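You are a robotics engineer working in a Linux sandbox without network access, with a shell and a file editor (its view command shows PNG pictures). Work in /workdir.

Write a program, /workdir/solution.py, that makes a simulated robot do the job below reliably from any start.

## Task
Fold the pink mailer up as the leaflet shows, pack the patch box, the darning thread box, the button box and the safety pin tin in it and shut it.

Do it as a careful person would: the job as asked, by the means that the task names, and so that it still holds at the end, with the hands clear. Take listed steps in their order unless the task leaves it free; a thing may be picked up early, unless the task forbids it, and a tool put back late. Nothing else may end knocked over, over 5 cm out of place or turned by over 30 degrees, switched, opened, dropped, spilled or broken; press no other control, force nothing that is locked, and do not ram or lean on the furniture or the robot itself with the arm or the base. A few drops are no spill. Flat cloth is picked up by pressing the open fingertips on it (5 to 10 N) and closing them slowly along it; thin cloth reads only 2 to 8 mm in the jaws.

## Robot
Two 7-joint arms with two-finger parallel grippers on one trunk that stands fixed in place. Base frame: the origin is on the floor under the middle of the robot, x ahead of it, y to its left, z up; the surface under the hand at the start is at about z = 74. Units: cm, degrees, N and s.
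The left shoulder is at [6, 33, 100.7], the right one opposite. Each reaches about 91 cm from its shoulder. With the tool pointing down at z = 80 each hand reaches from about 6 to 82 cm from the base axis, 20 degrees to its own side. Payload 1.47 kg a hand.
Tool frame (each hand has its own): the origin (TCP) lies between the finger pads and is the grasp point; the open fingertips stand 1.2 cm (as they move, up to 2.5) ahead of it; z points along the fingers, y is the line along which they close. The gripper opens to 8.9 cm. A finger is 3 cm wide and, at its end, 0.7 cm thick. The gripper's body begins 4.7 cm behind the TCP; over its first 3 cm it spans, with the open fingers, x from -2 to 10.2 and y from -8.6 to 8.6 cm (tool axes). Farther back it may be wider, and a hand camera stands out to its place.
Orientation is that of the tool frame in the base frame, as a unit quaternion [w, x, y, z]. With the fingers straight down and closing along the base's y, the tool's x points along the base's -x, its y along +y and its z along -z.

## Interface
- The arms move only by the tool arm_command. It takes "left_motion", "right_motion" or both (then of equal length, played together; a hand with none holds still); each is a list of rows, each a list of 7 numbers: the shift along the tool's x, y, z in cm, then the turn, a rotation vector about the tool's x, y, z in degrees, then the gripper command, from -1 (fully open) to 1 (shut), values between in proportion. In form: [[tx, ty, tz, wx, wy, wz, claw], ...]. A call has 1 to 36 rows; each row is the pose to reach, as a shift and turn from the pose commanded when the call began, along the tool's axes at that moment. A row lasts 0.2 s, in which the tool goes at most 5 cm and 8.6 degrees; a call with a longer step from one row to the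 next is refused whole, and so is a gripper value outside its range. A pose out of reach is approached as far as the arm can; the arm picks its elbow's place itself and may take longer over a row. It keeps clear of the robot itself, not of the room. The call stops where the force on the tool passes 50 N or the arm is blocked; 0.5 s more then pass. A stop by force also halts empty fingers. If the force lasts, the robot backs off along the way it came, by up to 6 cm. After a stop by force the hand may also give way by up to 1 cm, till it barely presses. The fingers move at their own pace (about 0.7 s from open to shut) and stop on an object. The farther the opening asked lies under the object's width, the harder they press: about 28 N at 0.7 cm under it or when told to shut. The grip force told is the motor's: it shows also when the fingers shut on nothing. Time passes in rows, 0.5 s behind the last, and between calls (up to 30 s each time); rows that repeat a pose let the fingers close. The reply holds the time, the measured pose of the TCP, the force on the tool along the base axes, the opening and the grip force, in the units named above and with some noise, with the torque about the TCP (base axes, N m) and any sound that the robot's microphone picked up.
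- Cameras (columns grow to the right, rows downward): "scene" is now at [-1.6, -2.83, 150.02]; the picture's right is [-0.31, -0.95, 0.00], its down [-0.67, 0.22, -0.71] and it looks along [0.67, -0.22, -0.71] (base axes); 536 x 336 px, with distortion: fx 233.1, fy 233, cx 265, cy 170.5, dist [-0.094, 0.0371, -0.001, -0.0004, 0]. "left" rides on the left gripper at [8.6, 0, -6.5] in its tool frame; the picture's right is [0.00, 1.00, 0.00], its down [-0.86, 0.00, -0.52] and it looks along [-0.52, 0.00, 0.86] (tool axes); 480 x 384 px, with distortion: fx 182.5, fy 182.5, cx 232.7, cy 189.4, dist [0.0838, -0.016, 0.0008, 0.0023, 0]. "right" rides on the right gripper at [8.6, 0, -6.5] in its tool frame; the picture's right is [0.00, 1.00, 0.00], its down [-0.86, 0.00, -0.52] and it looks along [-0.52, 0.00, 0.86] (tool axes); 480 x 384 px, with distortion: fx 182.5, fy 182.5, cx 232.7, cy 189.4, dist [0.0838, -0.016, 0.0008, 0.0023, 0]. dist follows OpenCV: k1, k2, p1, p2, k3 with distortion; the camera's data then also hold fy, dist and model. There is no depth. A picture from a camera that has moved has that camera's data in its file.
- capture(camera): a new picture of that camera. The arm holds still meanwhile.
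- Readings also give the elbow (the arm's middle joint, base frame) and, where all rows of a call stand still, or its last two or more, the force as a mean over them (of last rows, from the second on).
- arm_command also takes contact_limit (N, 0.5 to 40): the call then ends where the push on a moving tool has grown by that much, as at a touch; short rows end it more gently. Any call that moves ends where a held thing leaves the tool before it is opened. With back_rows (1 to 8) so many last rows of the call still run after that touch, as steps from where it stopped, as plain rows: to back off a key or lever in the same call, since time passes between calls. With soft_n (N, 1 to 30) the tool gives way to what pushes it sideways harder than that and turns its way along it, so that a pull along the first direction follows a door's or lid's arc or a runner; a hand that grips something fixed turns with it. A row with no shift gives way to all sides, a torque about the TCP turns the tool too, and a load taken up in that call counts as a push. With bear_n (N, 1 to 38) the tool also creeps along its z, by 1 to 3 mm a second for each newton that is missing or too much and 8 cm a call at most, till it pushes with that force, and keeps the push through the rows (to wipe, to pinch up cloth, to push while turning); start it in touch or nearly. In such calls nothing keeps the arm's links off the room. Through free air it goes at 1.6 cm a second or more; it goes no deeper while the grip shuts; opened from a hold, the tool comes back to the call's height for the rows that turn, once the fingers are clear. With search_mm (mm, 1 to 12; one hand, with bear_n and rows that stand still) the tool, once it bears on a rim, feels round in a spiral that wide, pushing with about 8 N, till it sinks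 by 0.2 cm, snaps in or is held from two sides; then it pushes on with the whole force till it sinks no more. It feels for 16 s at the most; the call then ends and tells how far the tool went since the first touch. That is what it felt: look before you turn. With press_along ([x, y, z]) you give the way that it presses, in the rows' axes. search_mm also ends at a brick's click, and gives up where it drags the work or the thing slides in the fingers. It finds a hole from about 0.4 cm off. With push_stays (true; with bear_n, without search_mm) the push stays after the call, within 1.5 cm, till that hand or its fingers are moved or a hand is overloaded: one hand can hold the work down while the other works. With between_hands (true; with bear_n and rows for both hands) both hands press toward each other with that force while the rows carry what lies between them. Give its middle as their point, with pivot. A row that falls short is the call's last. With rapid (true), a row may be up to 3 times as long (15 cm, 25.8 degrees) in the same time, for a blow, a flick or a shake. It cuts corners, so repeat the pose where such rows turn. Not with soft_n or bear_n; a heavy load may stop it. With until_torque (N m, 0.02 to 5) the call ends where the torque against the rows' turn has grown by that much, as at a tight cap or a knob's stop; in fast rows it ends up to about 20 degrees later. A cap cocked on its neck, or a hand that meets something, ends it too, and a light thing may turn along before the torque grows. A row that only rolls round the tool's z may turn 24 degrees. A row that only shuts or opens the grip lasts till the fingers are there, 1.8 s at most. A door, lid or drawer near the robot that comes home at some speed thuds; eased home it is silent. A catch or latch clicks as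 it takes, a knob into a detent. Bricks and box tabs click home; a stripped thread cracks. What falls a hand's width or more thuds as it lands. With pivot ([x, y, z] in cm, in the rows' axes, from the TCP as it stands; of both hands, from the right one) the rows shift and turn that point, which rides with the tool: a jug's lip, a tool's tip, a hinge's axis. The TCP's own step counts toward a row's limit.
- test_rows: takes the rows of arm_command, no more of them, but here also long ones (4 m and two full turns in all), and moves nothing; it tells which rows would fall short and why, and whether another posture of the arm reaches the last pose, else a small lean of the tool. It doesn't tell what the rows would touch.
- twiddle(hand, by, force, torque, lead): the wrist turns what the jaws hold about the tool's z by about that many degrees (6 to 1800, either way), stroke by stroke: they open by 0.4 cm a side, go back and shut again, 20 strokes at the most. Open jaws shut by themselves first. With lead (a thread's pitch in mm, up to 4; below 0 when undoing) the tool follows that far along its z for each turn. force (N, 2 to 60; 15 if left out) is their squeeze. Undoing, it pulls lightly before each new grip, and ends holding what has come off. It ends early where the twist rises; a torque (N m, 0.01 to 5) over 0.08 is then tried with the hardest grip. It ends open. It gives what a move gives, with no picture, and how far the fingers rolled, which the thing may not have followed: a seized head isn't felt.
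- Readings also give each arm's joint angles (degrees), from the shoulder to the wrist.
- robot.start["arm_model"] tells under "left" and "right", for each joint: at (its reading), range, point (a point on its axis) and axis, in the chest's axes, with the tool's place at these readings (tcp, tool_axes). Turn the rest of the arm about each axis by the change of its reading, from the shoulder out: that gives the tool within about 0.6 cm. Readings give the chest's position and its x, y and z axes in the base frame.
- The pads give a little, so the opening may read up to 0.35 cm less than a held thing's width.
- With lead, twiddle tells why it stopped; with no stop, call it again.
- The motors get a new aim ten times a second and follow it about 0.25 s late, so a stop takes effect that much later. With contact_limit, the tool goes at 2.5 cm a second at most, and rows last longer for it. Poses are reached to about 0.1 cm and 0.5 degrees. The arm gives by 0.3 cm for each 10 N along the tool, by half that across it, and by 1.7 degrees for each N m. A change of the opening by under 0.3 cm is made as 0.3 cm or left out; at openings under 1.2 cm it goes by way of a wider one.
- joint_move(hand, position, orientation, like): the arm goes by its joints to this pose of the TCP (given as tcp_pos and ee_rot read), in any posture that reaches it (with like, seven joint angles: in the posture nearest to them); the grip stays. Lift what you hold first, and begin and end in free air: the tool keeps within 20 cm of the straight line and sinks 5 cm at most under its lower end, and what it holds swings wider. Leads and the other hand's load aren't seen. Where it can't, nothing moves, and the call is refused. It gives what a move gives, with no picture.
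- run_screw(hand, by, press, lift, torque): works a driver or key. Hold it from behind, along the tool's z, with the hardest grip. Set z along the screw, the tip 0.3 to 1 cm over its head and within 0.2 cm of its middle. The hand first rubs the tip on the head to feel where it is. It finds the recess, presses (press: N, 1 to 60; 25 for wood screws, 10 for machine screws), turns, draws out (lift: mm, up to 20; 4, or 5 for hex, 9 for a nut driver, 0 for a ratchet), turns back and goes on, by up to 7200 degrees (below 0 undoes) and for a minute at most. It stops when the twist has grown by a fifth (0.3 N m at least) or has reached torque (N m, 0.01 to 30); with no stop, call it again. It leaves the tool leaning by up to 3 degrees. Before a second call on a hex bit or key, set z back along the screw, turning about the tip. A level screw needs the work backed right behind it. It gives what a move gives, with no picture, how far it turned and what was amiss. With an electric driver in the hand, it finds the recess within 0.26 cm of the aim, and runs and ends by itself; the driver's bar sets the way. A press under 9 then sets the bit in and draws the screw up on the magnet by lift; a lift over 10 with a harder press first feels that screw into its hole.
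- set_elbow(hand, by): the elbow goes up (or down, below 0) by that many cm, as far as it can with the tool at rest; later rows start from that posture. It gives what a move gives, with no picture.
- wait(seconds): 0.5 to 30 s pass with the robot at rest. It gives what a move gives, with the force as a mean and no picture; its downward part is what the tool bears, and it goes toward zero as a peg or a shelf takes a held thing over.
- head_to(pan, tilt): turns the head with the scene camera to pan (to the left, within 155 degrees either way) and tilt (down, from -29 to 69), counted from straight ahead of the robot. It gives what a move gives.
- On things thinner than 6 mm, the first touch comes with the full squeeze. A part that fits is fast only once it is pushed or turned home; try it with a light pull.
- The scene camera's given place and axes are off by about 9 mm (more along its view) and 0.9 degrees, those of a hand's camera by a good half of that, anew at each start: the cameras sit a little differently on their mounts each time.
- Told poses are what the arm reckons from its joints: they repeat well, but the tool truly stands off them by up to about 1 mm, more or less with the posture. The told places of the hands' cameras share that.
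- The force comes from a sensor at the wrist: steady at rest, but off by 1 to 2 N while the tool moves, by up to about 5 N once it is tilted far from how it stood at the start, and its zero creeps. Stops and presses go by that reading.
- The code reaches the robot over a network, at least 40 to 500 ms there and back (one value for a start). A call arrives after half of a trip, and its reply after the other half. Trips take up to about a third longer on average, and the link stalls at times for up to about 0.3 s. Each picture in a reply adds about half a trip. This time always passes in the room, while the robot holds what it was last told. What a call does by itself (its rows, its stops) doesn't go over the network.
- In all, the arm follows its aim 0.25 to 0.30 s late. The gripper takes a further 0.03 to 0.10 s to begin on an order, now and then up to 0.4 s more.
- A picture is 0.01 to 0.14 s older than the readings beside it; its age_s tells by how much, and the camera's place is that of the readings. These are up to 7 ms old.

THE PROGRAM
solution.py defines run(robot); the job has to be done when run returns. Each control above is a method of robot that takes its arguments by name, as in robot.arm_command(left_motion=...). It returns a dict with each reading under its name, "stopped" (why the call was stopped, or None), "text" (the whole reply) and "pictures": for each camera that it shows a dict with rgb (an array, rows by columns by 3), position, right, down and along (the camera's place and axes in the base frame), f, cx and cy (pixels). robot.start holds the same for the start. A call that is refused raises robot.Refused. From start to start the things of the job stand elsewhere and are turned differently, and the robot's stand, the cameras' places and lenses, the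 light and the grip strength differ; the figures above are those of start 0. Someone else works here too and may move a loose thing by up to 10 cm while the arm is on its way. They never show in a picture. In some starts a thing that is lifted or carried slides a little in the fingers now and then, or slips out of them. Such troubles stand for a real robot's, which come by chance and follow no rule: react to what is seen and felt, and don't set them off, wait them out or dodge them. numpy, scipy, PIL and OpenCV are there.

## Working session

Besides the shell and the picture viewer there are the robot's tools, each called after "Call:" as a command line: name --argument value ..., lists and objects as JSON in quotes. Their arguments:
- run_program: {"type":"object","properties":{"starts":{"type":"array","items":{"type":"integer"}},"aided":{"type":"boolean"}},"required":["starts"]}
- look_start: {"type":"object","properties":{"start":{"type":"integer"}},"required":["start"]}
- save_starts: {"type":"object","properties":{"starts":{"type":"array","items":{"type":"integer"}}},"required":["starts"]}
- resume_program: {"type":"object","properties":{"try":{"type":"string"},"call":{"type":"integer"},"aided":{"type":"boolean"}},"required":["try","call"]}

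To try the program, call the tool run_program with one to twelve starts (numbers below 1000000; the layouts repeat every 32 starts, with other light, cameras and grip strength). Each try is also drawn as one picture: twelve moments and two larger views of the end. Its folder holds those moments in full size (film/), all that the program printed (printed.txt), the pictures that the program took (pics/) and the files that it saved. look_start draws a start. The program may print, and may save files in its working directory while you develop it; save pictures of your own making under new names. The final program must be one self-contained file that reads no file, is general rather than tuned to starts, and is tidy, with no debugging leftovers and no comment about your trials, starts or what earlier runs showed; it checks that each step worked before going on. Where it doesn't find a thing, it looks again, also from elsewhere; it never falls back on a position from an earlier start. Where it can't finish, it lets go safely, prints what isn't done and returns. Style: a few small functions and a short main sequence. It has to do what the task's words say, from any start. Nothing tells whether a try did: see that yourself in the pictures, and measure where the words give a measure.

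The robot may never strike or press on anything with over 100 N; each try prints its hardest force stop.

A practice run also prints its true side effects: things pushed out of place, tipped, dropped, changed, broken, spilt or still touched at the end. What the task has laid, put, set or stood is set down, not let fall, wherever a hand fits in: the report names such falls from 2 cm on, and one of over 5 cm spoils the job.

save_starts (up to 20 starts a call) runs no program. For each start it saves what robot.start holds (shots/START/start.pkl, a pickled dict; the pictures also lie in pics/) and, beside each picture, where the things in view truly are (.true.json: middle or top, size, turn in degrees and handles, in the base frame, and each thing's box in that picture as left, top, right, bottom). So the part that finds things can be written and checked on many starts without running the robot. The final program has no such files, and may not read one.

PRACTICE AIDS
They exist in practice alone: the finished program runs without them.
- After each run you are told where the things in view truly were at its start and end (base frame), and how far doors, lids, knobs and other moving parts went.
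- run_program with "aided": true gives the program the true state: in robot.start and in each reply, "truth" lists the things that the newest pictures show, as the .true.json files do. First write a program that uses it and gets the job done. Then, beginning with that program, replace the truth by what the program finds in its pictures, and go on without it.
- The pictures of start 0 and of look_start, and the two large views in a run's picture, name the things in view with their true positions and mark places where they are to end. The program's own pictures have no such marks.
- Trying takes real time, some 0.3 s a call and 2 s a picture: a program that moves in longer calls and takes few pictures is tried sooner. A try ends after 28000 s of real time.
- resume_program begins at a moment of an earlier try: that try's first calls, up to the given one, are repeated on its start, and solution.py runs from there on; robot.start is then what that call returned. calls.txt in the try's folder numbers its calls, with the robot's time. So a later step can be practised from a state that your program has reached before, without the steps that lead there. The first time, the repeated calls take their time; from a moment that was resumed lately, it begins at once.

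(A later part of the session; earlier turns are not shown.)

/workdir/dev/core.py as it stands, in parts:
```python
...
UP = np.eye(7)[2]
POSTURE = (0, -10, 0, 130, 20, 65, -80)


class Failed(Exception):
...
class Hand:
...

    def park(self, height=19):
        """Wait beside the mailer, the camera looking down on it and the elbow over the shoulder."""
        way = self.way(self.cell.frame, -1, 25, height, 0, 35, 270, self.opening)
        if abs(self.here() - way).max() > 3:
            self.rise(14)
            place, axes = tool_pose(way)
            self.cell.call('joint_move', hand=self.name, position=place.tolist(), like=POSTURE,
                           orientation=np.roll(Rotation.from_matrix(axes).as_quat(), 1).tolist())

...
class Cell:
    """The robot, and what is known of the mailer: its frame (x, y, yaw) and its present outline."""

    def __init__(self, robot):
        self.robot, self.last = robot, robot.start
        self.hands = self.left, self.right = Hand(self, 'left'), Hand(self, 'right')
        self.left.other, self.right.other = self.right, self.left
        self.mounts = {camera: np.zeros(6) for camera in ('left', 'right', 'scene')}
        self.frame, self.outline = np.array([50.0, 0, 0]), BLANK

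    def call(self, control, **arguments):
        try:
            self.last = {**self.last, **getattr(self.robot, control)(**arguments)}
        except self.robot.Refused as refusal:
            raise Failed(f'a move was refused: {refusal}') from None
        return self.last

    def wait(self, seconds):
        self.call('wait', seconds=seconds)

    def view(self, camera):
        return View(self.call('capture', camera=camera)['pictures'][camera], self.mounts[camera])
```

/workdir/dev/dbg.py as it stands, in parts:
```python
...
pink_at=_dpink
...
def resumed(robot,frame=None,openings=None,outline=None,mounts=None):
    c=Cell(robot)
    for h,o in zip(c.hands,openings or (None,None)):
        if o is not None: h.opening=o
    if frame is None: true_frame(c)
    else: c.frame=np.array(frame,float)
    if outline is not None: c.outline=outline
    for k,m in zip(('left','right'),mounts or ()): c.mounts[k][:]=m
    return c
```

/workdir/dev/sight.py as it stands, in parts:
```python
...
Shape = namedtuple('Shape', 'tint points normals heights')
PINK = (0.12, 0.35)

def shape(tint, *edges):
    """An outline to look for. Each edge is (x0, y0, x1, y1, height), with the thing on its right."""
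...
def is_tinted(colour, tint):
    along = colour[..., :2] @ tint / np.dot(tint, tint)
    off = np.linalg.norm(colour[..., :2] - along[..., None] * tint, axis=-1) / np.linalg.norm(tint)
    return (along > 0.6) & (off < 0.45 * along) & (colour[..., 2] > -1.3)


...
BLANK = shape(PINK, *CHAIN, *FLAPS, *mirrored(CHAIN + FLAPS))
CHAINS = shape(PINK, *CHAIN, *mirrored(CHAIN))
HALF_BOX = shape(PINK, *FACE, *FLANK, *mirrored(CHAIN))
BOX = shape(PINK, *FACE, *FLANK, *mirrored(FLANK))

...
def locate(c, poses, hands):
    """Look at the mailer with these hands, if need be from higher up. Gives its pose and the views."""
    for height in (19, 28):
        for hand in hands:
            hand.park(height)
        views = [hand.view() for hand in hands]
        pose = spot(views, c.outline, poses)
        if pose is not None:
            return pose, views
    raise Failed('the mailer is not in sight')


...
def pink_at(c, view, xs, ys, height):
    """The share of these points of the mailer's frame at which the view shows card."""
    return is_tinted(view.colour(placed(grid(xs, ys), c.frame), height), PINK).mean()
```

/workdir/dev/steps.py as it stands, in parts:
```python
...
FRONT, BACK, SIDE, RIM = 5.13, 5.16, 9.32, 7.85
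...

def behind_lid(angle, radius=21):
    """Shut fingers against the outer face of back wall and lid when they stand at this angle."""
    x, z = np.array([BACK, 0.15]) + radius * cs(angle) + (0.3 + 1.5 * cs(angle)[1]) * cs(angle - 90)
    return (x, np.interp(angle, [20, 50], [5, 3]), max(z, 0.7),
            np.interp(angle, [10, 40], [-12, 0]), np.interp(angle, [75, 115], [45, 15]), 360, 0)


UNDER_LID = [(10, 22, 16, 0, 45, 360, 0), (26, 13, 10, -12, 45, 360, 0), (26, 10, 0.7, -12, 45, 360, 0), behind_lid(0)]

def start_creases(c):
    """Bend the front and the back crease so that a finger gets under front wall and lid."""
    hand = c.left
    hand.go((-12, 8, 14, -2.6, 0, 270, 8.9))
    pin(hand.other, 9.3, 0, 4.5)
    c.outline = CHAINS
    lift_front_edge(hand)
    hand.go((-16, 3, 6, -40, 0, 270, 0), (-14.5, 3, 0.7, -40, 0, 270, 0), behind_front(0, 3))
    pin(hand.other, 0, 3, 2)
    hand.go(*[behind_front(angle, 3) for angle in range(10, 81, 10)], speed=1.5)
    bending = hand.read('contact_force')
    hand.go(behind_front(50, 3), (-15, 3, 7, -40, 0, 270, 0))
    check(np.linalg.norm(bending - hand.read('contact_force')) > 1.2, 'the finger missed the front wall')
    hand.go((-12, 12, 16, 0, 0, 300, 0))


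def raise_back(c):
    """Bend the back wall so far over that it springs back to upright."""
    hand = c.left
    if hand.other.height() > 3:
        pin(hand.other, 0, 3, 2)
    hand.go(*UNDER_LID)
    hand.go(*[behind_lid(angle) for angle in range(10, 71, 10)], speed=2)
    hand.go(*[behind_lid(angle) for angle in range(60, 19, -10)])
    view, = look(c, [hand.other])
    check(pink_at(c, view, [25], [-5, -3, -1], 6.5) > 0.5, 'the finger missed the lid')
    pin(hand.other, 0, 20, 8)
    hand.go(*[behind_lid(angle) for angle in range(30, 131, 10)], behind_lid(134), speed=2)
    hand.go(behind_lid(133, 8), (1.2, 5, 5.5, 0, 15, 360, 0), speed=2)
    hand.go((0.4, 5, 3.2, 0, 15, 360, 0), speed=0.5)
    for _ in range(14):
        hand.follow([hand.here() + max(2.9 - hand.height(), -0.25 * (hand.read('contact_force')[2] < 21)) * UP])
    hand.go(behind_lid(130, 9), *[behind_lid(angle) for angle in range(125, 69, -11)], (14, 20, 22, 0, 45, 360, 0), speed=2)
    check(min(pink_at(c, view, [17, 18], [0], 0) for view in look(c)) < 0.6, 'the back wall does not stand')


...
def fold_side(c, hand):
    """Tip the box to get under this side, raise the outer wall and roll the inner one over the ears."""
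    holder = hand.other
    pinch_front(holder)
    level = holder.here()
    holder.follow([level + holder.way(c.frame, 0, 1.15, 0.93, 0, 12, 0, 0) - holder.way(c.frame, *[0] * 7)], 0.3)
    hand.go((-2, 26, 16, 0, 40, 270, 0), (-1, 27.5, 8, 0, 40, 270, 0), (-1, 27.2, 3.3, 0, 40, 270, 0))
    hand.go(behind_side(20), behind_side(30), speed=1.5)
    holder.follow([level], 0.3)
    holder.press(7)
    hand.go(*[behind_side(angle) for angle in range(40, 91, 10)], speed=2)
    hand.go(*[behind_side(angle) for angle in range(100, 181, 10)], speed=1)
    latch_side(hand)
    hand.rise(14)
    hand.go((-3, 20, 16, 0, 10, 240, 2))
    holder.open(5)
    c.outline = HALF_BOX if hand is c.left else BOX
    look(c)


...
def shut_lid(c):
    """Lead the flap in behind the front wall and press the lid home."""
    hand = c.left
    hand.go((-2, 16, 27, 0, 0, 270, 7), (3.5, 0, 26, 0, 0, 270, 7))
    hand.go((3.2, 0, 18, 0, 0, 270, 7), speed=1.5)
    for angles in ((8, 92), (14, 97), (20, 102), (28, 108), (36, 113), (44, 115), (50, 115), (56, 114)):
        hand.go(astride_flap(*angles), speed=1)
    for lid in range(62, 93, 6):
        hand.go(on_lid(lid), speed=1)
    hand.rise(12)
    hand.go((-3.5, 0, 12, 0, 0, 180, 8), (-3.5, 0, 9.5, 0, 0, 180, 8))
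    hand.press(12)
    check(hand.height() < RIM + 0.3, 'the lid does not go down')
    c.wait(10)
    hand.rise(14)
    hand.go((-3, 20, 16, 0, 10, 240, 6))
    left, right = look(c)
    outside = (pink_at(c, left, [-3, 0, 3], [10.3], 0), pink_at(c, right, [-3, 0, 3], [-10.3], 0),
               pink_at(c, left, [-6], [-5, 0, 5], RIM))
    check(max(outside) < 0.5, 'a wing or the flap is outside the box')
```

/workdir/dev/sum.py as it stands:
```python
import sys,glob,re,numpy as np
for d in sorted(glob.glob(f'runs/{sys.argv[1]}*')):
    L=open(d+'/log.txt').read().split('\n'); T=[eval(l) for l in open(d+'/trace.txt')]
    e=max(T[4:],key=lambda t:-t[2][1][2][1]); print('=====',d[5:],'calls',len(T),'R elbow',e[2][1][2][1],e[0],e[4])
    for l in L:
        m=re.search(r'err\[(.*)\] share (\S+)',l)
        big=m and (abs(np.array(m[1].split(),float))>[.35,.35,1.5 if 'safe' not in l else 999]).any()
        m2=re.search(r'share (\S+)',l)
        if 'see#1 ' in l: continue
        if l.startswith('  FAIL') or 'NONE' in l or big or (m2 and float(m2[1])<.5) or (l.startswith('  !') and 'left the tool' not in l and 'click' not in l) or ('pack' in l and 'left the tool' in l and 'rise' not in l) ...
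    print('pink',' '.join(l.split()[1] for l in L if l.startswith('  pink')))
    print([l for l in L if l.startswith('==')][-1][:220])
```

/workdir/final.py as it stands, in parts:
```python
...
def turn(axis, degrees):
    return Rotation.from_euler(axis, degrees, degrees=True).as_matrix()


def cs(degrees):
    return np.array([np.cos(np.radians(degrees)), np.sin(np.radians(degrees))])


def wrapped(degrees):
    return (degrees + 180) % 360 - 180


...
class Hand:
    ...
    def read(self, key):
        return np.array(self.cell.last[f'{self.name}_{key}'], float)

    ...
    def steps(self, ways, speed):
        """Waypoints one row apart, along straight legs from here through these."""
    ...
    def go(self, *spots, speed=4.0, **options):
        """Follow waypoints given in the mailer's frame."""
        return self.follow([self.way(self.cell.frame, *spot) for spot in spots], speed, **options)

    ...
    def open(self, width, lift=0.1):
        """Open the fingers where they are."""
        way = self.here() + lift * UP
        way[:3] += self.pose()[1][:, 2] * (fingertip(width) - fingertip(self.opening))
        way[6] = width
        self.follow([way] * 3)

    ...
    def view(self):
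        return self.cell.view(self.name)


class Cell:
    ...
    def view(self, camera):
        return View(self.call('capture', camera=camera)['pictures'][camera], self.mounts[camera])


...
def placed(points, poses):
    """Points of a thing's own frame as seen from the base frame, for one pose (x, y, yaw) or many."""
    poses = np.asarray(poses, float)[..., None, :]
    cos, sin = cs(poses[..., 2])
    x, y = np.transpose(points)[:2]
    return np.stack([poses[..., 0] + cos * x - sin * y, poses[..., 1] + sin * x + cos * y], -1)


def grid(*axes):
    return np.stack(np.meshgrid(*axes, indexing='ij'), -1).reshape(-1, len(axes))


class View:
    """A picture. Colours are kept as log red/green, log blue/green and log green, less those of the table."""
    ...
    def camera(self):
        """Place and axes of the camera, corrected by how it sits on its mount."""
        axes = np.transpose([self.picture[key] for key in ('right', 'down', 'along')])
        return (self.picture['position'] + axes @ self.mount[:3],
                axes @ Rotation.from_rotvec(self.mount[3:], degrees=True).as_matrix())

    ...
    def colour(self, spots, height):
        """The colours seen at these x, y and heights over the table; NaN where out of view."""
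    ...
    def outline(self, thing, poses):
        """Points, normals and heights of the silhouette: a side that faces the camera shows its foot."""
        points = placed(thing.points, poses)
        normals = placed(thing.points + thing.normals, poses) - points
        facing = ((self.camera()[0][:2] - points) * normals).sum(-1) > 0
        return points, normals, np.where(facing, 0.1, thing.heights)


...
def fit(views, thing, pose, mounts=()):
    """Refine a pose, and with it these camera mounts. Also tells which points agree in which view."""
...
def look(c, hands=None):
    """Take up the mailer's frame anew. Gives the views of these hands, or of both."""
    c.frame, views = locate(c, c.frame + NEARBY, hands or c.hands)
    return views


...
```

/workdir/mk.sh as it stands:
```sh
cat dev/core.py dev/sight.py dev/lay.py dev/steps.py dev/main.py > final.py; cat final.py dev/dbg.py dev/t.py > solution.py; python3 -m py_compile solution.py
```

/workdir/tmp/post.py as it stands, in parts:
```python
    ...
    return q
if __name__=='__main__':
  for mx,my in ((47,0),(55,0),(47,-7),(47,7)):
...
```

```bash
cd /workdir && python3 - <<'E'
import re
s=open('dev/steps.py').read()
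a=s.index('def behind_lid'); b=s.index('def start_creases')
s=s[:a]+'''def behind_lid(angle, radius=21.5):
    """Shut fingers against the outer face of back wall and lid when they stand at this angle."""
    x, z = np.array([BACK, 0.15]) + radius * cs(angle) + (0.3 + 1.5 * cs(angle)[1]) * cs(angle - 90)
    return (x, np.interp(angle, [15, 30], [6, 4]), max(z, 0.7), np.interp(angle, [10, 40], [-12, 0]),
            np.interp(angle, [5, 25, 100, 130], [45, 80, 80, 15]), 360, 0)


'''+s[b:]
s=s.replace('''    hand.go(*UNDER_LID)
''','''    look(c, [hand])
    hand.go((10, 22, 16, 0, 45, 360, 0), (26, 13, 10, -12, 45, 360, 0), (26, 10, 0.7, -12, 45, 360, 0), behind_lid(0))
''')
s=s.replace('''    hand.go((-12, 12, 16, 0, 0, 300, 0))
''','''    hand.go((-12, 12, 16, 0, 0, 270, 0))
''')
s=s.replace("(1.2, 5, 5.5, 0, 15, 360, 0)","(1.2, 4, 5.5, 0, 15, 360, 0)").replace("(0.4, 5, 3.2, 0, 15, 360, 0)","(0.4, 4, 3.2, 0, 15, 360, 0)")
s=s.replace("*[behind_lid(angle) for angle in range(125, 69, -11)], (14, 20, 22, 0, 45, 360, 0), speed=2)","*[behind_lid(angle) for angle in range(130, 69, -10)], (14, 20, 22, 0, 45, 360, 0), speed=2)")
open('dev/steps.py','w').write(s)
E
: > dev/t.py; sh mk.sh; cat tmp/rch.py | head -30
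```

```text
import sys,pickle; sys.path.insert(0,'dev')
from lib0 import Arm
exec(open('final.py').read())
st=pickle.load(open('shots/19/start.pkl','rb')); A=Arm(st['arm_model']['left'])
def reach(way,n=8):
    w0=np.array([45,15,100,0,0,270,0.]); q=np.array([0,-10,0,124,-8,84,-70.])
    for t in np.linspace(0,1,n): q,e=A.ik(tool_pose(w0+(np.array(way)-w0)*t),q,it=60)
    return q,e
class C: last=st
h=Hand(C,'left')
for fr in ((47.6,-14.6,0),(47.6,-14.6,-4),(51.6,-2.6,0),(50.6,-7,0),(47.6,0,0),(47.6,10,0)):
    s=str(fr)
    for p in (UNDER_LID[1],UNDER_LID[2],behind_lid(0),behind_lid(20),behind_lid(50),behind_lid(70),behind_lid(90),(25,10,.7,-15,45,360,0)):
        q,e=reach(h.way(np.array(fr),*p)); s+=f' | {q[3]:.0f} {e:.1f}'
    print(s)
exec(open('dev/dbg.py').read().split('_last={}')[0])
C.frame=np.array([50.6,-7,0])
print()
for X,lx,ly in ((26,0,45),(26,-10,45),(26,-15,45),(26.5,-15,45),(27,-20,40),(26,-12,40)):
    s=f'{X} {lx} {ly}'
    for y,z,b in ((12,8,12),(11,4,12),(10,.7,12),(7.5,.7,12),(5,.7,12)):
        w=h.way(C.frame,X,y,z,lx,ly,360,0); s+=f' | {",".join(dbg_near(C,h,dict(bW=b,fW=30),.8,w))}'
    print(s,[reach(h.way(np.array(fr),X,5,.7,lx,ly,360,0))[0][3].round() for fr in ((47.6,-14.6,-4),(51.6,-2.6,-4))])
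```

Call:
run_program --starts '[7,21]' --aided true

```text
start 7: the program ran to its end; ended at 954 s after 419 calls; force stops 0; side effects: none; picture: runs/057_start7/film.png
truly, at the start (base frame, cm): pink mailer middle [56.8, 2.1, 74.1], turned -89.0 degrees; patch box middle [67.0, 30.9, 74.8], turned 92.0 degrees; pink mailer inside top [57.2, 2.1, 74.3], turned -89.0 degrees; darning thread box middle [57.6, -36.7, 74.8], turned 86.0 degrees; button box middle [55.1, 35.6, 74.8], turned 15.0 degrees; safety pin tin middle [68.9, -39.7, 74.8], turned 98.0 degrees; pink mailer right front ear middle [48.0, -9.3, 74.1], turned to -0.0 degrees (shut 90.0, open 0.0); pink mailer right wall top middle [56.9, -15.3, 74.1], turned to 0.0 degrees (shut 90.0, open 0.0); pink mailer right outer wall middle [56.9, -11.1, 74.1], turned to -0.0 degrees (shut 90.0, open 0.0); pink mailer right inner wall middle [57.0, -19.4, 74.1], turned to 0.0 degrees (shut 90.0, open 0.0); pink mailer front wall middle [47.8, 2.0, 74.1], turned to -0.0 degrees (shut 90.0, open 0.0); pink mailer left front ear middle [47.8, 13.3, 74.1], turned to -0.0 degrees (shut 90.0, open 0.0); pink mailer right back ear middle [65.7, -9.1, 74.1], turned to 0.0 degrees (shut 90.0, open 0.0); pink mailer left wall top middle [56.6, 19.5, 74.1], turned to 0.0 degrees (shut 90.0, open 0.0); pink mailer left outer wall middle [56.6, 15.3, 74.1], turned to -0.0 degrees (shut 90.0, open 0.0); pink mailer left inner wall middle [56.5, 23.6, 74.1], turned to 0.0 degrees (shut 90.0, open 0.0)
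truly, at the end (base frame, cm): pink mailer middle [52.3, -3.4, 74.1], turned -91.0 degrees; patch box middle [52.8, -3.2, 75.1], turned -1.0 degrees; pink mailer inside top [52.7, -3.4, 74.3], turned -91.0 degrees; darning thread box middle [53.0, -3.4, 76.7], turned 179.0 degrees; button box middle [53.5, -3.4, 78.4], turned 180.0 degrees; safety pin tin middle [53.1, -3.4, 80.0], turned -173.0 degrees; pink mailer right lid wing middle [54.4, -11.4, 86.6], turned to 94.2 degrees (shut 90.0, open 0.0); pink mailer left lid wing middle [54.6, 4.5, 86.6], turned to 94.2 degrees (shut 90.0, open 0.0); pink mailer right wall top middle [52.2, -12.4, 81.9], turned to 89.6 degrees (shut 90.0, open 0.0); pink mailer left wall top middle [52.5, 5.6, 81.9], turned to 88.5 degrees (shut 90.0, open 0.0); pink mailer right outer wall middle [52.2, -12.8, 78.0], turned to 89.7 degrees (shut 90.0, open 0.0); pink mailer right inner wall middle [52.2, -12.1, 78.1], turned to 89.9 degrees (shut 90.0, open 0.0); pink mailer left outer wall middle [52.5, 5.9, 78.0], turned to 89.7 degrees (shut 90.0, open 0.0); pink mailer right front ear middle [49.4, -12.4, 77.8], turned to 89.5 degrees (shut 90.0, open 0.0); pink mailer left inner wall middle [52.4, 5.2, 78.1], turned to 90.9 degrees (shut 90.0, open 0.0); pink mailer left front ear middle [49.6, 5.6, 77.8], turned to 89.5 degrees (shut 90.0, open 0.0)
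truly, parts that move: pink mailer right front ear turns from 90 (shut) to 0 (open) degrees: -0 at the start, -27.8 to 150 on the way, 89.5 at the end; pink mailer right wall top turns from 90 (shut) to 0 (open) degrees: 0 at the start, -0.9 to 98 on the way, 89.6 at the end; pink mailer right outer wall turns from 90 (shut) to 0 (open) degrees: -0 at the start, -0 to 90.3 on the way, 89.7 at the end; pink mailer right inner wall turns from 90 (shut) to 0 (open) degrees: 0 at the start, 0 to 110.7 on the way, 89.9 at the end; pink mailer front wall turns from 90 (shut) to 0 (open) degrees: -0 at the start, -0.1 to 148.6 on the way, 90.8 at the end; pink mailer left front ear turns from 90 (shut) to 0 (open) degrees: -0 at the start, -27.8 to 145.9 on the way, 89.5 at the end; pink mailer right back ear turns from 90 (shut) to 0 (open) degrees: 0 at the start, -69.9 to 146.2 on the way, 89.5 at the end; pink mailer left wall top turns from 90 (shut) to 0 (open) degrees: 0 at the start, 0 to 96.7 on the way, 88.5 at the end
Trouble trying to fold the tuck flap: the mailer is not in sight.
Trouble trying to fold the tuck flap: the mailer is not in sight.
Trouble trying to fold the tuck flap: the mailer is not in sight.
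Trouble trying to fold the tuck flap: the mailer is not in sight.
Not done: fold the tuck flap; shut the lid

start 21: the program ran to its end; ended at 799 s after 413 calls; force stops 0; side effects: none; picture: runs/057_start21/film.png
truly, at the start (base frame, cm): pink mailer middle [51.8, -10.0, 74.1], turned -90.0 degrees; patch box middle [63.7, 21.0, 74.8], turned 4.0 degrees; pink mailer inside top [52.2, -10.0, 74.3], turned -90.0 degrees; darning thread box middle [50.2, -44.9, 74.8], turned -98.0 degrees; button box middle [45.7, 22.4, 74.8], turned 156.0 degrees; safety pin tin middle [60.5, -39.3, 74.8], turned 83.0 degrees; pink mailer right inner wall middle [51.8, -31.5, 74.1], turned to 0.0 degrees (shut 90.0, open 0.0); pink mailer right wall top middle [51.8, -27.4, 74.1], turned to 0.0 degrees (shut 90.0, open 0.0); pink mailer right outer wall middle [51.8, -23.2, 74.1], turned to -0.0 degrees (shut 90.0, open 0.0); pink mailer right front ear middle [43.0, -21.3, 74.1], turned to -0.0 degrees (shut 90.0, open 0.0); pink mailer left front ear middle [42.9, 1.3, 74.1], turned to -0.0 degrees (shut 90.0, open 0.0); pink mailer right back ear middle [60.7, -21.3, 74.1], turned to 0.0 degrees (shut 90.0, open 0.0); pink mailer left outer wall middle [51.8, 3.2, 74.1], turned to -0.0 degrees (shut 90.0, open 0.0); pink mailer left wall top middle [51.8, 7.4, 74.1], turned to 0.0 degrees (shut 90.0, open 0.0); pink mailer left inner wall middle [51.8, 11.5, 74.1], turned to 0.0 degrees (shut 90.0, open 0.0); pink mailer front wall middle [42.8, -10.0, 74.1], turned to -0.0 degrees (shut 90.0, open 0.0)
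truly, at the end (base frame, cm): pink mailer middle [47.2, -9.0, 74.1], turned -97.0 degrees; patch box middle [47.6, -9.2, 75.1], turned 174.0 degrees; pink mailer inside top [47.6, -9.1, 74.3], turned -97.0 degrees; darning thread box middle [47.8, -8.7, 76.7], turned -7.0 degrees; button box middle [48.0, -9.2, 78.4], turned -7.0 degrees; safety pin tin middle [47.9, -9.2, 80.0], turned 165.0 degrees; pink mailer left lid wing middle [50.6, -1.2, 86.7], turned to 91.9 degrees (shut 90.0, open 0.0); pink mailer right lid wing middle [48.6, -17.2, 86.7], turned to 94.8 degrees (shut 90.0, open 0.0); pink mailer left wall top middle [48.3, -0.1, 81.8], turned to 90.4 degrees (shut 90.0, open 0.0); pink mailer right wall top middle [46.1, -18.0, 81.9], turned to 90.3 degrees (shut 90.0, open 0.0); pink mailer left outer wall middle [48.3, 0.3, 78.0], turned to 89.7 degrees (shut 90.0, open 0.0); pink mailer left inner wall middle [48.2, -0.4, 78.1], turned to 89.1 degrees (shut 90.0, open 0.0); pink mailer left front ear middle [45.5, 0.3, 77.8], turned to 89.5 degrees (shut 90.0, open 0.0); pink mailer left back ear middle [51.2, -0.4, 77.9], turned to 89.5 degrees (shut 90.0, open 0.0); pink mailer right outer wall middle [46.1, -18.3, 78.0], turned to 89.7 degrees (shut 90.0, open 0.0); pink mailer right inner wall middle [46.2, -17.6, 78.1], turned to 89.2 degrees (shut 90.0, open 0.0)
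truly, parts that move: pink mailer right inner wall turns from 90 (shut) to 0 (open) degrees: 0 at the start, 0 to 109.3 on the way, 89.2 at the end; pink mailer right wall top turns from 90 (shut) to 0 (open) degrees: 0 at the start, -0.9 to 97.9 on the way, 90.3 at the end; pink mailer right outer wall turns from 90 (shut) to 0 (open) degrees: -0 at the start, -0 to 90.3 on the way, 89.7 at the end; pink mailer right front ear turns from 90 (shut) to 0 (open) degrees: -0 at the start, -25.8 to 146.3 on the way, 89.5 at the end; pink mailer left front ear turns from 90 (shut) to 0 (open) degrees: -0 at the start, -25.8 to 149.2 on the way, 89.5 at the end; pink mailer right back ear turns from 90 (shut) to 0 (open) degrees: 0 at the start, -69.8 to 146.5 on the way, 89.5 at the end; pink mailer left outer wall turns from 90 (shut) to 0 (open) degrees: -0 at the start, -0 to 90.3 on the way, 89.7 at the end; pink mailer left wall top turns from 90 (shut) to 0 (open) degrees: 0 at the start, 0 to 96.7 on the way, 90.4 at the end
Trouble trying to fold the right wing: the mailer is not in sight.
Trouble trying to fold the right wing: the mailer is not in sight.
Trouble trying to fold the right wing: the mailer is not in sight.
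Trouble trying to fold the right wing: the mailer is not in sight.
Not done: fold the right wing; fold the tuck flap; shut the lid
```

```bash
cd /workdir && python3 dev/sum.py 057; sed -n '/>> .* raise the back/,/^== .* raise the back/p' runs/057_start21/log.txt | cut -c1-140 | grep -v "^#.. raise_back L\[0\.[3-6]"
```

```text
===== 057_start21 calls 413 R elbow -40.9 319 pack
  see#5 pink [51.8 -9.3 -0.1] err[ 0.05  0.75 -0.08] share 0.80 locate<survey
  see#59 pink [46.3 -9.3 -3.3] err[ 0.11 -0.09 -0.27] share 0.45 locate<look
  see#66 pink [46.2 -9.3 -3.8] err[0.07 0.03 0.17] share 0.44 locate<look
  see#212 pink NONE locate<look
  see#241 pink [47.3 -8.7 -6.6] err[0.24 0.18 0.38] share 0.42 locate<look
  see#265 pink NONE locate<look
  see#294 pink NONE locate<look
  see#323 pink NONE locate<look
  see#343 pink NONE locate<look
  see#347 pink [47.7 -9.1 -7. ] err[ 0.59 -0.21 -0.04] share 0.56 locate<look
  see#363 pink NONE locate<look
  see#367 pink NONE locate<look
  see#371 pink NONE locate<look
  see#375 pink NONE locate<look
  see#379 pink NONE locate<look
  see#383 pink [47.6 -9.1 -7.1] err[ 0.43 -0.12 -0.12] share 0.40 locate<look
  see#399 pink NONE locate<look
  see#403 pink NONE locate<look
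  see#407 pink NONE locate<look
  see#411 pink NONE locate<look
pink 1.00 0.00 0.00 0.00 0.00 0.00 0.00 0.00
== 413 fold the right wing False LWt=90 LbE=90 LfE=90 LiW=89 LlG=92 LoW=90 RWt=90 RbE=90 RfE=90 RiW=89 RlG=95 RoW=90 bW=90 fW=91
===== 057_start7 calls 419 R elbow -36.4 190 fold_side
  see#59 pink [51.7 -3.1 -1.2] err[ 0.19  0.04 -0.25] share 0.47 locate<look
  see#212 pink NONE locate<look
  see#216 pink [52.1 -3.3 -0.9] err[0.39 0.1  0.12] share 0.65 locate<look
  see#241 pink NONE locate<look
  see#245 pink [52.3 -3.3 -0.6] err[0.46 0.06 0.42] share 0.85 locate<look
  see#270 pink NONE locate<look
  see#274 pink [52.7 -3.3 -0.2] err[0.47 0.08 0.76] share 0.69 locate<look
  see#299 pink NONE locate<look
  see#303 pink [52.6 -3.3 -0.5] err[0.45 0.07 0.51] share 0.73 locate<look
  see#312 safe [ 69.1 -39.6  19.6] err[  0.25   0.11 -78.43] share 0.46 pick_up<pack
  see#328 pink NONE locate<look
  see#332 pink [52.6 -3.3 -0.4] err[0.42 0.1  0.6 ] share 0.68 locate<look
  see#348 pink NONE locate<look
  see#352 pink [52.8 -3.3 -0.5] err[0.47 0.11 0.53] share 0.50 locate<look
  see#368 pink NONE locate<look
  see#372 pink [52.8 -3.3 -0.4] err[0.48 0.08 0.57] share 0.37 locate<look
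  see#389 pink NONE locate<look
  see#393 pink NONE locate<look
  see#397 pink NONE locate<look
  see#401 pink NONE locate<look
  see#405 pink NONE locate<look
  see#409 pink NONE locate<look
  see#413 pink NONE locate<look
  see#417 pink NONE locate<look
pink 1.00 0.00 0.00 0.00 0.00 0.00 0.00 0.00 0.00
== 419 fold the tuck flap False LWt=88 LbE=90 LfE=90 LiW=91 LlG=94 LoW=90 RWt=90 RbE=90 RfE=90 RiW=90 RlG=94 RoW=90 T=53 bW=90 fW=91
>> 57 raise the back wall | frame=[45.98, -9.18, -1.97] mounts=[[-0.13, 0.41, -0.28, 0.45, 0.23, -0.12], [0.2, 0.75, 0.21, -0.17, -0.1, 0.43
#58 park<locate JM 
  see#59 pink [46.3 -9.3 -3.3] err[ 0.11 -0.09 -0.27] share 0.45 locate<look
#60 raise_back L[26.6  6.1  0.7] F[-0.1  1.6  0.3] 
#61 raise_back L[14.1  3.8 19.8] F[ 0.7 -0.3 -0.1] T=3 bW=65 l=9
#62 raise_back L[25.7  5.4  6.7] F[-0.1  0.1  0.2] bW=25 l=1
#63 rise<park R[-0.8 -3.   7.6] F[ 0.2 -0.1 -0.7] 
  !63 rise<park stopped in row 3 (right hand): the held thing left the tool
#64 rise<park R[-0.1 -2.9 14.1] F[ 0.3  0.1 -0.5] 
#65 park<locate JM 
  see#66 pink [46.2 -9.3 -3.8] err[0.07 0.03 0.17] share 0.44 locate<look
  pink#66 1.00 raise_back
#67 pin<raise_back R[  0.  -19.9  10. ] F[0.3 0.1 0. ] 
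#68 pin<raise_back R[  0.  -20.    1.7] F[ 0.2  0.1 -0.3] 
#69 press<pin R[  0.2 -19.9   0.9] F[-5.5  3.  30.8] w8.48 
#70 press<pin R[  0.1 -19.9   0.9] F[-2.7  0.3 33. ] w8.58 
#71 raise_back L[-8.7  4.  16.6] F[-0.2  0.1  0.5] l=6
#72 raise_back L[1.2 4.  5.7] F[-2.2  0.9  5.9] bW=135 l=2
#73 raise_back L[1.2 3.9 4.4] F[ 4.  -0.1 17.5] LbE=-12 RbE=-12 bW=144
#74 raise_back L[1.1 3.9 4. ] F[ 2.6  0.7 17.8] LbE=-20 RbE=-20 bW=146
#75 raise_back L[1.  3.8 3.8] F[ 1.8  0.9 18.1] LbE=-26 RbE=-26 bW=148
#76 raise_back L[1.  3.8 3.6] F[ 1.8  1.3 18.8] LbE=-30 RbE=-30
#77 raise_back L[1.  3.8 3.4] F[ 0.8  0.9 20.2] LbE=-36 RbE=-36 bW=151
#78 raise_back L[1.  3.8 3.1] F[ 0.4  0.9 20.3] LbE=-44 RbE=-44 bW=153
#79 raise_back L[0.9 3.8 2.8] F[-0.3  0.8 18. ] LbE=-55 RbE=-55 bW=157
#80 raise_back L[0.8 3.7 2.4] F[ 1.  -0.6 12.3] LbE=-68 RbE=-68 bW=160
#81 raise_back L[0.7 3.8 2.5] F[ 4.3 -2.7  5.3] 
#82 raise_back L[0.7 4.  2.7] F[ 2.7 -1.8  2.9] bW=159
#85 raise_back L[0.7 4.  2.9] F[ 2.9 -0.5  2.5] 
#88 raise_back L[13.9 19.9 21.8] F[-0.1  0.2  0. ] RbE=-35 bW=96
#89 park<locate JM 
#90 rise<park R[ -0.5 -19.8   6.1] F[0.2 0.2 0. ] 
  !90 rise<park stopped in row 3 (right hand): the held thing left the tool
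#91 rise<park R[  0.1 -19.9  14. ] F[ 0.1  0.4 -0.5] T=1
#92 park<locate JM LbE=-35
  see#94 pink [46.1 -9.4 -4.3] err[ 0.09 -0.06 -0.33] share 0.96 locate<look
  pink#94 0.00 raise_back
  pink#94 0.00 raise_back
== 94 raise the back wall True LbE=-35 RbE=-35 bW=95 fW=38
```

```bash
cd /workdir && cat > dev/vw.py <<'E'
# usage: vw.py run n [n...] : montage of saved views with outline at true pose
import sys,pickle,glob
exec(open('final.py').read())
def load(run):
    out=[]
    with open(f'runs/{run}/views.pkl','rb') as f:
        while True:
            try: out.append(pickle.load(f))
            except EOFError: return out
def mk(v):
    p=dict(v[2]); p['rgb']=cv2.imdecode(p['rgb'],1); return View(p,v[3])
def px(view,spots,h):
    rays,lens=view.rays(spots,h),view.picture
    x,y=np.moveaxis(rays[...,:2]/np.maximum(rays[...,2:],1e-3),-1,0); k1,k2,p1,p2,_=lens['dist']; r=np.minimum(x*x+y*y,4); g=1+k1*r+k2*r*r
    return np.stack([lens['cx']+lens['f']*(x*g+2*p1*x*y+p2*(r+2*x*x)),lens['cy']+lens['fy']*(y*g+2*p2*x*y+p1*(r+2*y*y))],-1)
def truth(v):
    m=next((t for t in v[5] or [] if t['name']=='pink mailer'),None)
    return np.array([*m['centre'][:2],wrapped(m['yaw']+90)]) if m else v[4]
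if __name__=='__main__':
    V=load(sys.argv[1]); sh=globals()[sys.argv[2]]; ims=[]
    for n in sys.argv[3:]:
        v=next(v for v in V if v[0]==int(n)); w=mk(v); im=w.picture['rgb'][...,::-1].copy(); t=truth(v)
        P,N,H=w.outline(sh,t); ag=fit([w],sh,t)[1][0]
        for p,a in zip(px(w,P,H),ag): cv2.circle(im,tuple(int(round(q)) for q in p),1,(0,255,0) if a else (255,0,0),-1)
        cv2.putText(im,f'{n} {v[1]}',(5,15),0,.5,(0,255,255)); ims.append(cv2.resize(im,(480,384)))
    while len(ims)%2: ims.append(ims[0]*0)
    cv2.imwrite('tmp/m.png',np.vstack([np.hstack(ims[i:i+2]) for i in range(0,len(ims),2)]))
E
grep -n "see#" runs/057_start21/log.txt | tail -32 | cut -c1-110
```

```text
238:  see#225 patc [63.9 20.9  3.5] err[ 0.24 -0.14 -0.54] share 0.76 pick_up<pack
253:  see#241 pink [47.3 -8.7 -6.6] err[0.24 0.18 0.38] share 0.42 locate<look
257:  see#243 darn [ 50.3 -45.   81.7] err[ 0.14 -0.13 -0.27] share 0.98 find_item<pack
260:  see#246 darn [ 50.4 -45.   81.5] err[ 0.16 -0.12 -0.49] share 0.90 pick_up<pack
262:  see#248 darn [ 50.4 -45.   81.7] err[ 0.15 -0.06 -0.32] share 0.94 pick_up<pack
264:  see#250 darn [ 50.4 -44.9  81.3] err[ 0.15  0.01 -0.69] share 0.79 pick_up<pack
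278:  see#265 pink NONE locate<look
281:  see#269 pink [47.4 -9.1 -7. ] err[ 0.26 -0.2  -0.  ] share 0.68 locate<look
285:  see#271 butt [ 45.7  22.4 156.7] err[0.03 0.03 0.71] share 0.97 find_item<pack
288:  see#274 butt [ 45.9  22.3 156.7] err[ 0.15 -0.11  0.69] share 0.62 pick_up<pack
290:  see#276 butt [ 45.9  22.3 156.2] err[ 0.19 -0.12  0.19] share 0.65 pick_up<pack
292:  see#278 butt [ 46.   22.2 156.3] err[ 0.26 -0.15  0.26] share 0.78 pick_up<pack
307:  see#294 pink NONE locate<look
310:  see#298 pink [47.4 -9.1 -7.1] err[ 0.27 -0.19 -0.09] share 0.66 locate<look
314:  see#300 safe [ 60.6 -39.4   0.1] err[  0.08  -0.14 -82.87] share 1.00 find_item<pack
317:  see#303 safe [ 60.7 -39.3   0.1] err[  0.24  -0.04 -82.9 ] share 0.98 pick_up<pack
319:  see#305 safe [ 60.7 -39.1  10.4] err[  0.21   0.19 -72.57] share 0.98 pick_up<pack
321:  see#307 safe [ 60.7 -39.3  10.3] err[  0.18  -0.03 -72.72] share 0.50 pick_up<pack
336:  see#323 pink NONE locate<look
339:  see#327 pink [47.4 -9.1 -7.2] err[ 0.32 -0.18 -0.21] share 0.81 locate<look
357:  see#343 pink NONE locate<look
360:  see#347 pink [47.7 -9.1 -7. ] err[ 0.59 -0.21 -0.04] share 0.56 locate<look
379:  see#363 pink NONE locate<look
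382:  see#367 pink NONE locate<look
385:  see#371 pink NONE locate<look
388:  see#375 pink NONE locate<look
391:  see#379 pink NONE locate<look
394:  see#383 pink [47.6 -9.1 -7.1] err[ 0.43 -0.12 -0.12] share 0.40 locate<look
410:  see#399 pink NONE locate<look
413:  see#403 pink NONE locate<look
416:  see#407 pink NONE locate<look
419:  see#411 pink NONE locate<look
```

```bash
cd /workdir && python3 dev/vw.py 057_start21 BOX 211 212 362 363 366 367
```

```text
(no output)
```

View /workdir/tmp/m.png

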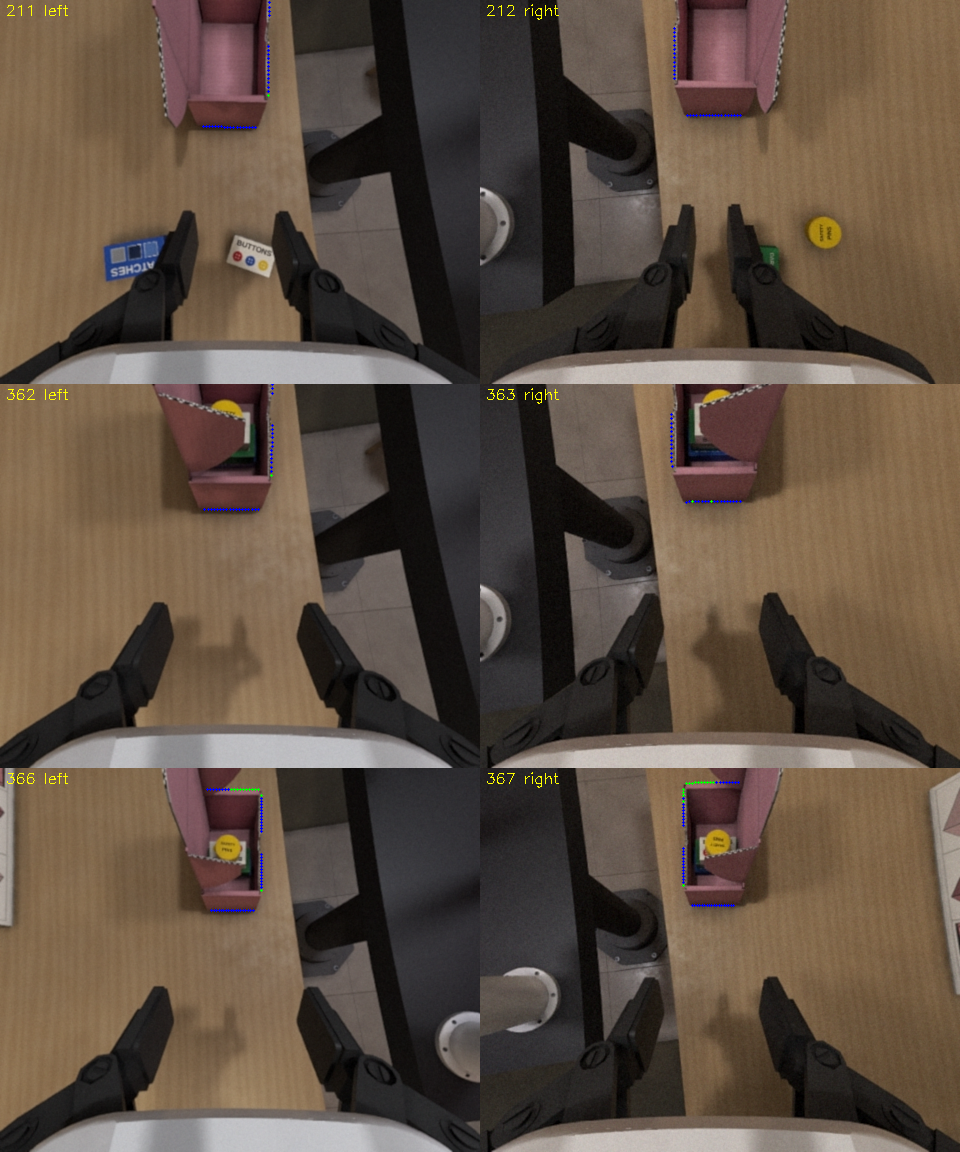

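```bash
cd /workdir && cat > tmp/c1.py <<'E'
import sys; sys.argv=['x']; __name__='m'
exec(open('dev/vw.py').read())
np.set_printoptions(precision=2,suppress=True,linewidth=200)
for run in ('057_start21','057_start7'):
  V=load(run)
  for n in (211,212,362,363):
    v=min(V,key=lambda v:abs(v[0]-n)+100*(v[1]!=('left' if n in(211,362) else 'right'))); w=mk(v); t=truth(v); s=1 if v[1]=='left' else -1
    print(run,v[0],v[1],turn('z',-t[2])@(w.camera()[0]-[*t[:2],74]))
    for y,z in ((11,0),(10,0),(9.7,0),(9.47,0.5),(9.47,1.5),(9.47,4),(9.47,7)):
        print('   ',y,z,np.nanmean(w.colour(placed(grid([-3,-1,1,3],[s*y]),t),z),0),end='')
    print()
E
python3 tmp/c1.py
```

```text
057_start21 211 left [-0.79 22.87 31.31]
    11 0 [-0.    0.06 -0.15]    10 0 [ 0.02  0.03 -0.64]    9.7 0 [ 0.08  0.03 -0.91]    9.47 0.5 [ 0.24  0.14 -0.94]    9.47 1.5 [ 0.31  0.2  -0.8 ]    9.47 4 [ 0.31  0.21 -0.59]    9.47 7 [ 0.3   0.21 -0.66]
057_start21 212 right [ -0.01 -24.2   31.02]
    11 0 [-0.04  0.07 -0.05]    10 0 [-0.04  0.07 -0.29]    9.7 0 [-0.01  0.09 -0.45]    9.47 0.5 [ 0.25  0.19 -0.94]    9.47 1.5 [ 0.29  0.24 -0.81]    9.47 4 [ 0.28  0.25 -0.64]    9.47 7 [ 0.27  0.29 -0.61]
057_start21 362 left [-0.24 22.85 30.74]
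    11 0 [-0.01  0.06 -0.16]    10 0 [ 0.03  0.02 -0.8 ]    9.7 0 [ 0.1   0.02 -0.98]    9.47 0.5 [ 0.24  0.15 -0.89]    9.47 1.5 [ 0.29  0.2  -0.71]    9.47 4 [ 0.3   0.2  -0.63]    9.47 7 [ 0.29  0.2  -0.71]
057_start21 363 right [ -0.16 -23.58  30.68]
    11 0 [-0.04  0.06 -0.05]    10 0 [-0.04  0.08 -0.24]    9.7 0 [-0.03  0.09 -0.41]    9.47 0.5 [ 0.21  0.19 -0.92]    9.47 1.5 [ 0.26  0.24 -0.82]    9.47 4 [ 0.26  0.27 -0.62]    9.47 7 [ 0.24  0.26 -0.59]
057_start7 211 left [-1.21 22.91 31.07]
    11 0 [-0.    0.04 -0.26]    10 0 [ 0.01  0.02 -0.6 ]    9.7 0 [ 0.1   0.04 -0.81]    9.47 0.5 [ 0.26  0.17 -0.8 ]    9.47 1.5 [ 0.31  0.23 -0.7 ]    9.47 4 [ 0.3   0.23 -0.58]    9.47 7 [ 0.28  0.24 -0.62]
057_start7 212 right [ -0.8  -22.34  30.59]
    11 0 [-0.03  0.06 -0.03]    10 0 [-0.02  0.06 -0.23]    9.7 0 [-0.02  0.07 -0.34]    9.47 0.5 [ 0.13  0.1  -0.81]    9.47 1.5 [ 0.26  0.21 -0.83]    9.47 4 [ 0.27  0.23 -0.57]    9.47 7 [ 0.26  0.25 -0.52]
057_start7 367 left [-1.04 22.57 30.47]
    11 0 [ 0.    0.04 -0.27]    10 0 [ 0.02  0.02 -0.63]    9.7 0 [ 0.07  0.05 -0.74]    9.47 0.5 [ 0.25  0.19 -0.82]    9.47 1.5 [ 0.29  0.2  -0.7 ]    9.47 4 [ 0.3   0.22 -0.6 ]    9.47 7 [ 0.28  0.23 -0.67]
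057_start7 368 right [ -0.04 -22.09  30.31]
    11 0 [-0.04  0.07  0.05]    10 0 [-0.03  0.07 -0.22]    9.7 0 [-0.02  0.07 -0.4 ]    9.47 0.5 [ 0.14  0.12 -0.74]    9.47 1.5 [ 0.28  0.21 -0.8 ]    9.47 4 [ 0.26  0.22 -0.53]    9.47 7 [ 0.26  0.24 -0.48]
```

```bash
cd /workdir && python3 - <<'E'
s=open('dev/core.py').read()
s=s.replace('''    def park(self, height=19):
        """Wait beside the mailer, the camera looking down on it and the elbow over the shoulder."""
        way = self.way(self.cell.frame, -1, 25, height, 0, 35, 270, self.opening)
''','''    def park(self, higher=0):
        """Wait beside the mailer, the camera looking at it and the elbow over the shoulder."""
        way = self.way(self.cell.frame, *self.cell.lookout, self.opening) + higher * UP
''')
s=s.replace('''POSTURE = (0, -10, 0, 130, 20, 65, -80)
''','''POSTURE = (0, -10, 0, 130, 20, 65, -80)
OVER_BLANK, BEFORE_BOX = (-1, 25, 19, 0, 35, 270), (-13, 23, 19, -10, 55, 270)
''')
s=s.replace('''its frame (x, y, yaw) and its present outline."""''','''its frame (x, y, yaw), its outline and where to see that from."""''')
s=s.replace("self.frame, self.outline = np.array([50.0, 0, 0]), BLANK","self.frame, self.outline, self.lookout = np.array([50.0, 0, 0]), BLANK, OVER_BLANK")
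open('dev/core.py','w').write(s)
s=open('dev/sight.py').read()
s=s.replace("PINK = (0.12, 0.35)","PINK, SHADED_PINK = (0.12, 0.35), (0.22, 0.27)")
s=s.replace("HALF_BOX = shape(PINK","HALF_BOX = shape(SHADED_PINK").replace("\nBOX = shape(PINK","\nBOX = shape(SHADED_PINK")
s=s.replace("for height in (19, 28):","for higher in (0, 9):").replace("hand.park(height)","hand.park(higher)")
s=s.replace('''    return is_tinted(view.colour(placed(grid(xs, ys), c.frame), height), PINK).mean()''','''    colours = view.colour(placed(grid(xs, ys), c.frame), height)
    return (is_tinted(colours, PINK) | is_tinted(colours, SHADED_PINK)).mean()''')
open('dev/sight.py','w').write(s)
s=open('dev/steps.py').read()
s=s.replace("    c.outline = HALF_BOX if hand is c.left else BOX\n","    c.outline, c.lookout = HALF_BOX if hand is c.left else BOX, BEFORE_BOX\n")
s=s.replace('''(pink_at(c, left, [-3, 0, 3], [10.3], 0), pink_at(c, right, [-3, 0, 3], [-10.3], 0),
               pink_at(c, left, [-6], [-5, 0, 5], RIM))''','''(pink_at(c, right, [-1, 0, 1], [11], RIM), pink_at(c, left, [-1, 0, 1], [-11], RIM),
               pink_at(c, left, [-6.5], [-6, -3, 0], 0))''')
open('dev/steps.py','w').write(s)
s=open('dev/dbg.py').read()
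s=s.replace("    if outline is not None: c.outline=outline\n","    if outline is not None: c.outline=outline\n    if outline is BOX or outline is HALF_BOX: c.lookout=BEFORE_BOX\n")
open('dev/dbg.py','w').write(s)
s=open('dev/sum.py').read()
s=s.replace("if 'see#1 ' in l: continue","if 'see#1 ' in l or 'survey' in l and 'see#' in l and 'NONE' not in l: continue").replace("float(m2[1])<.5","float(m2[1])<.42")
open('dev/sum.py','w').write(s)
E
sh mk.sh
```

```text
(no output)
```

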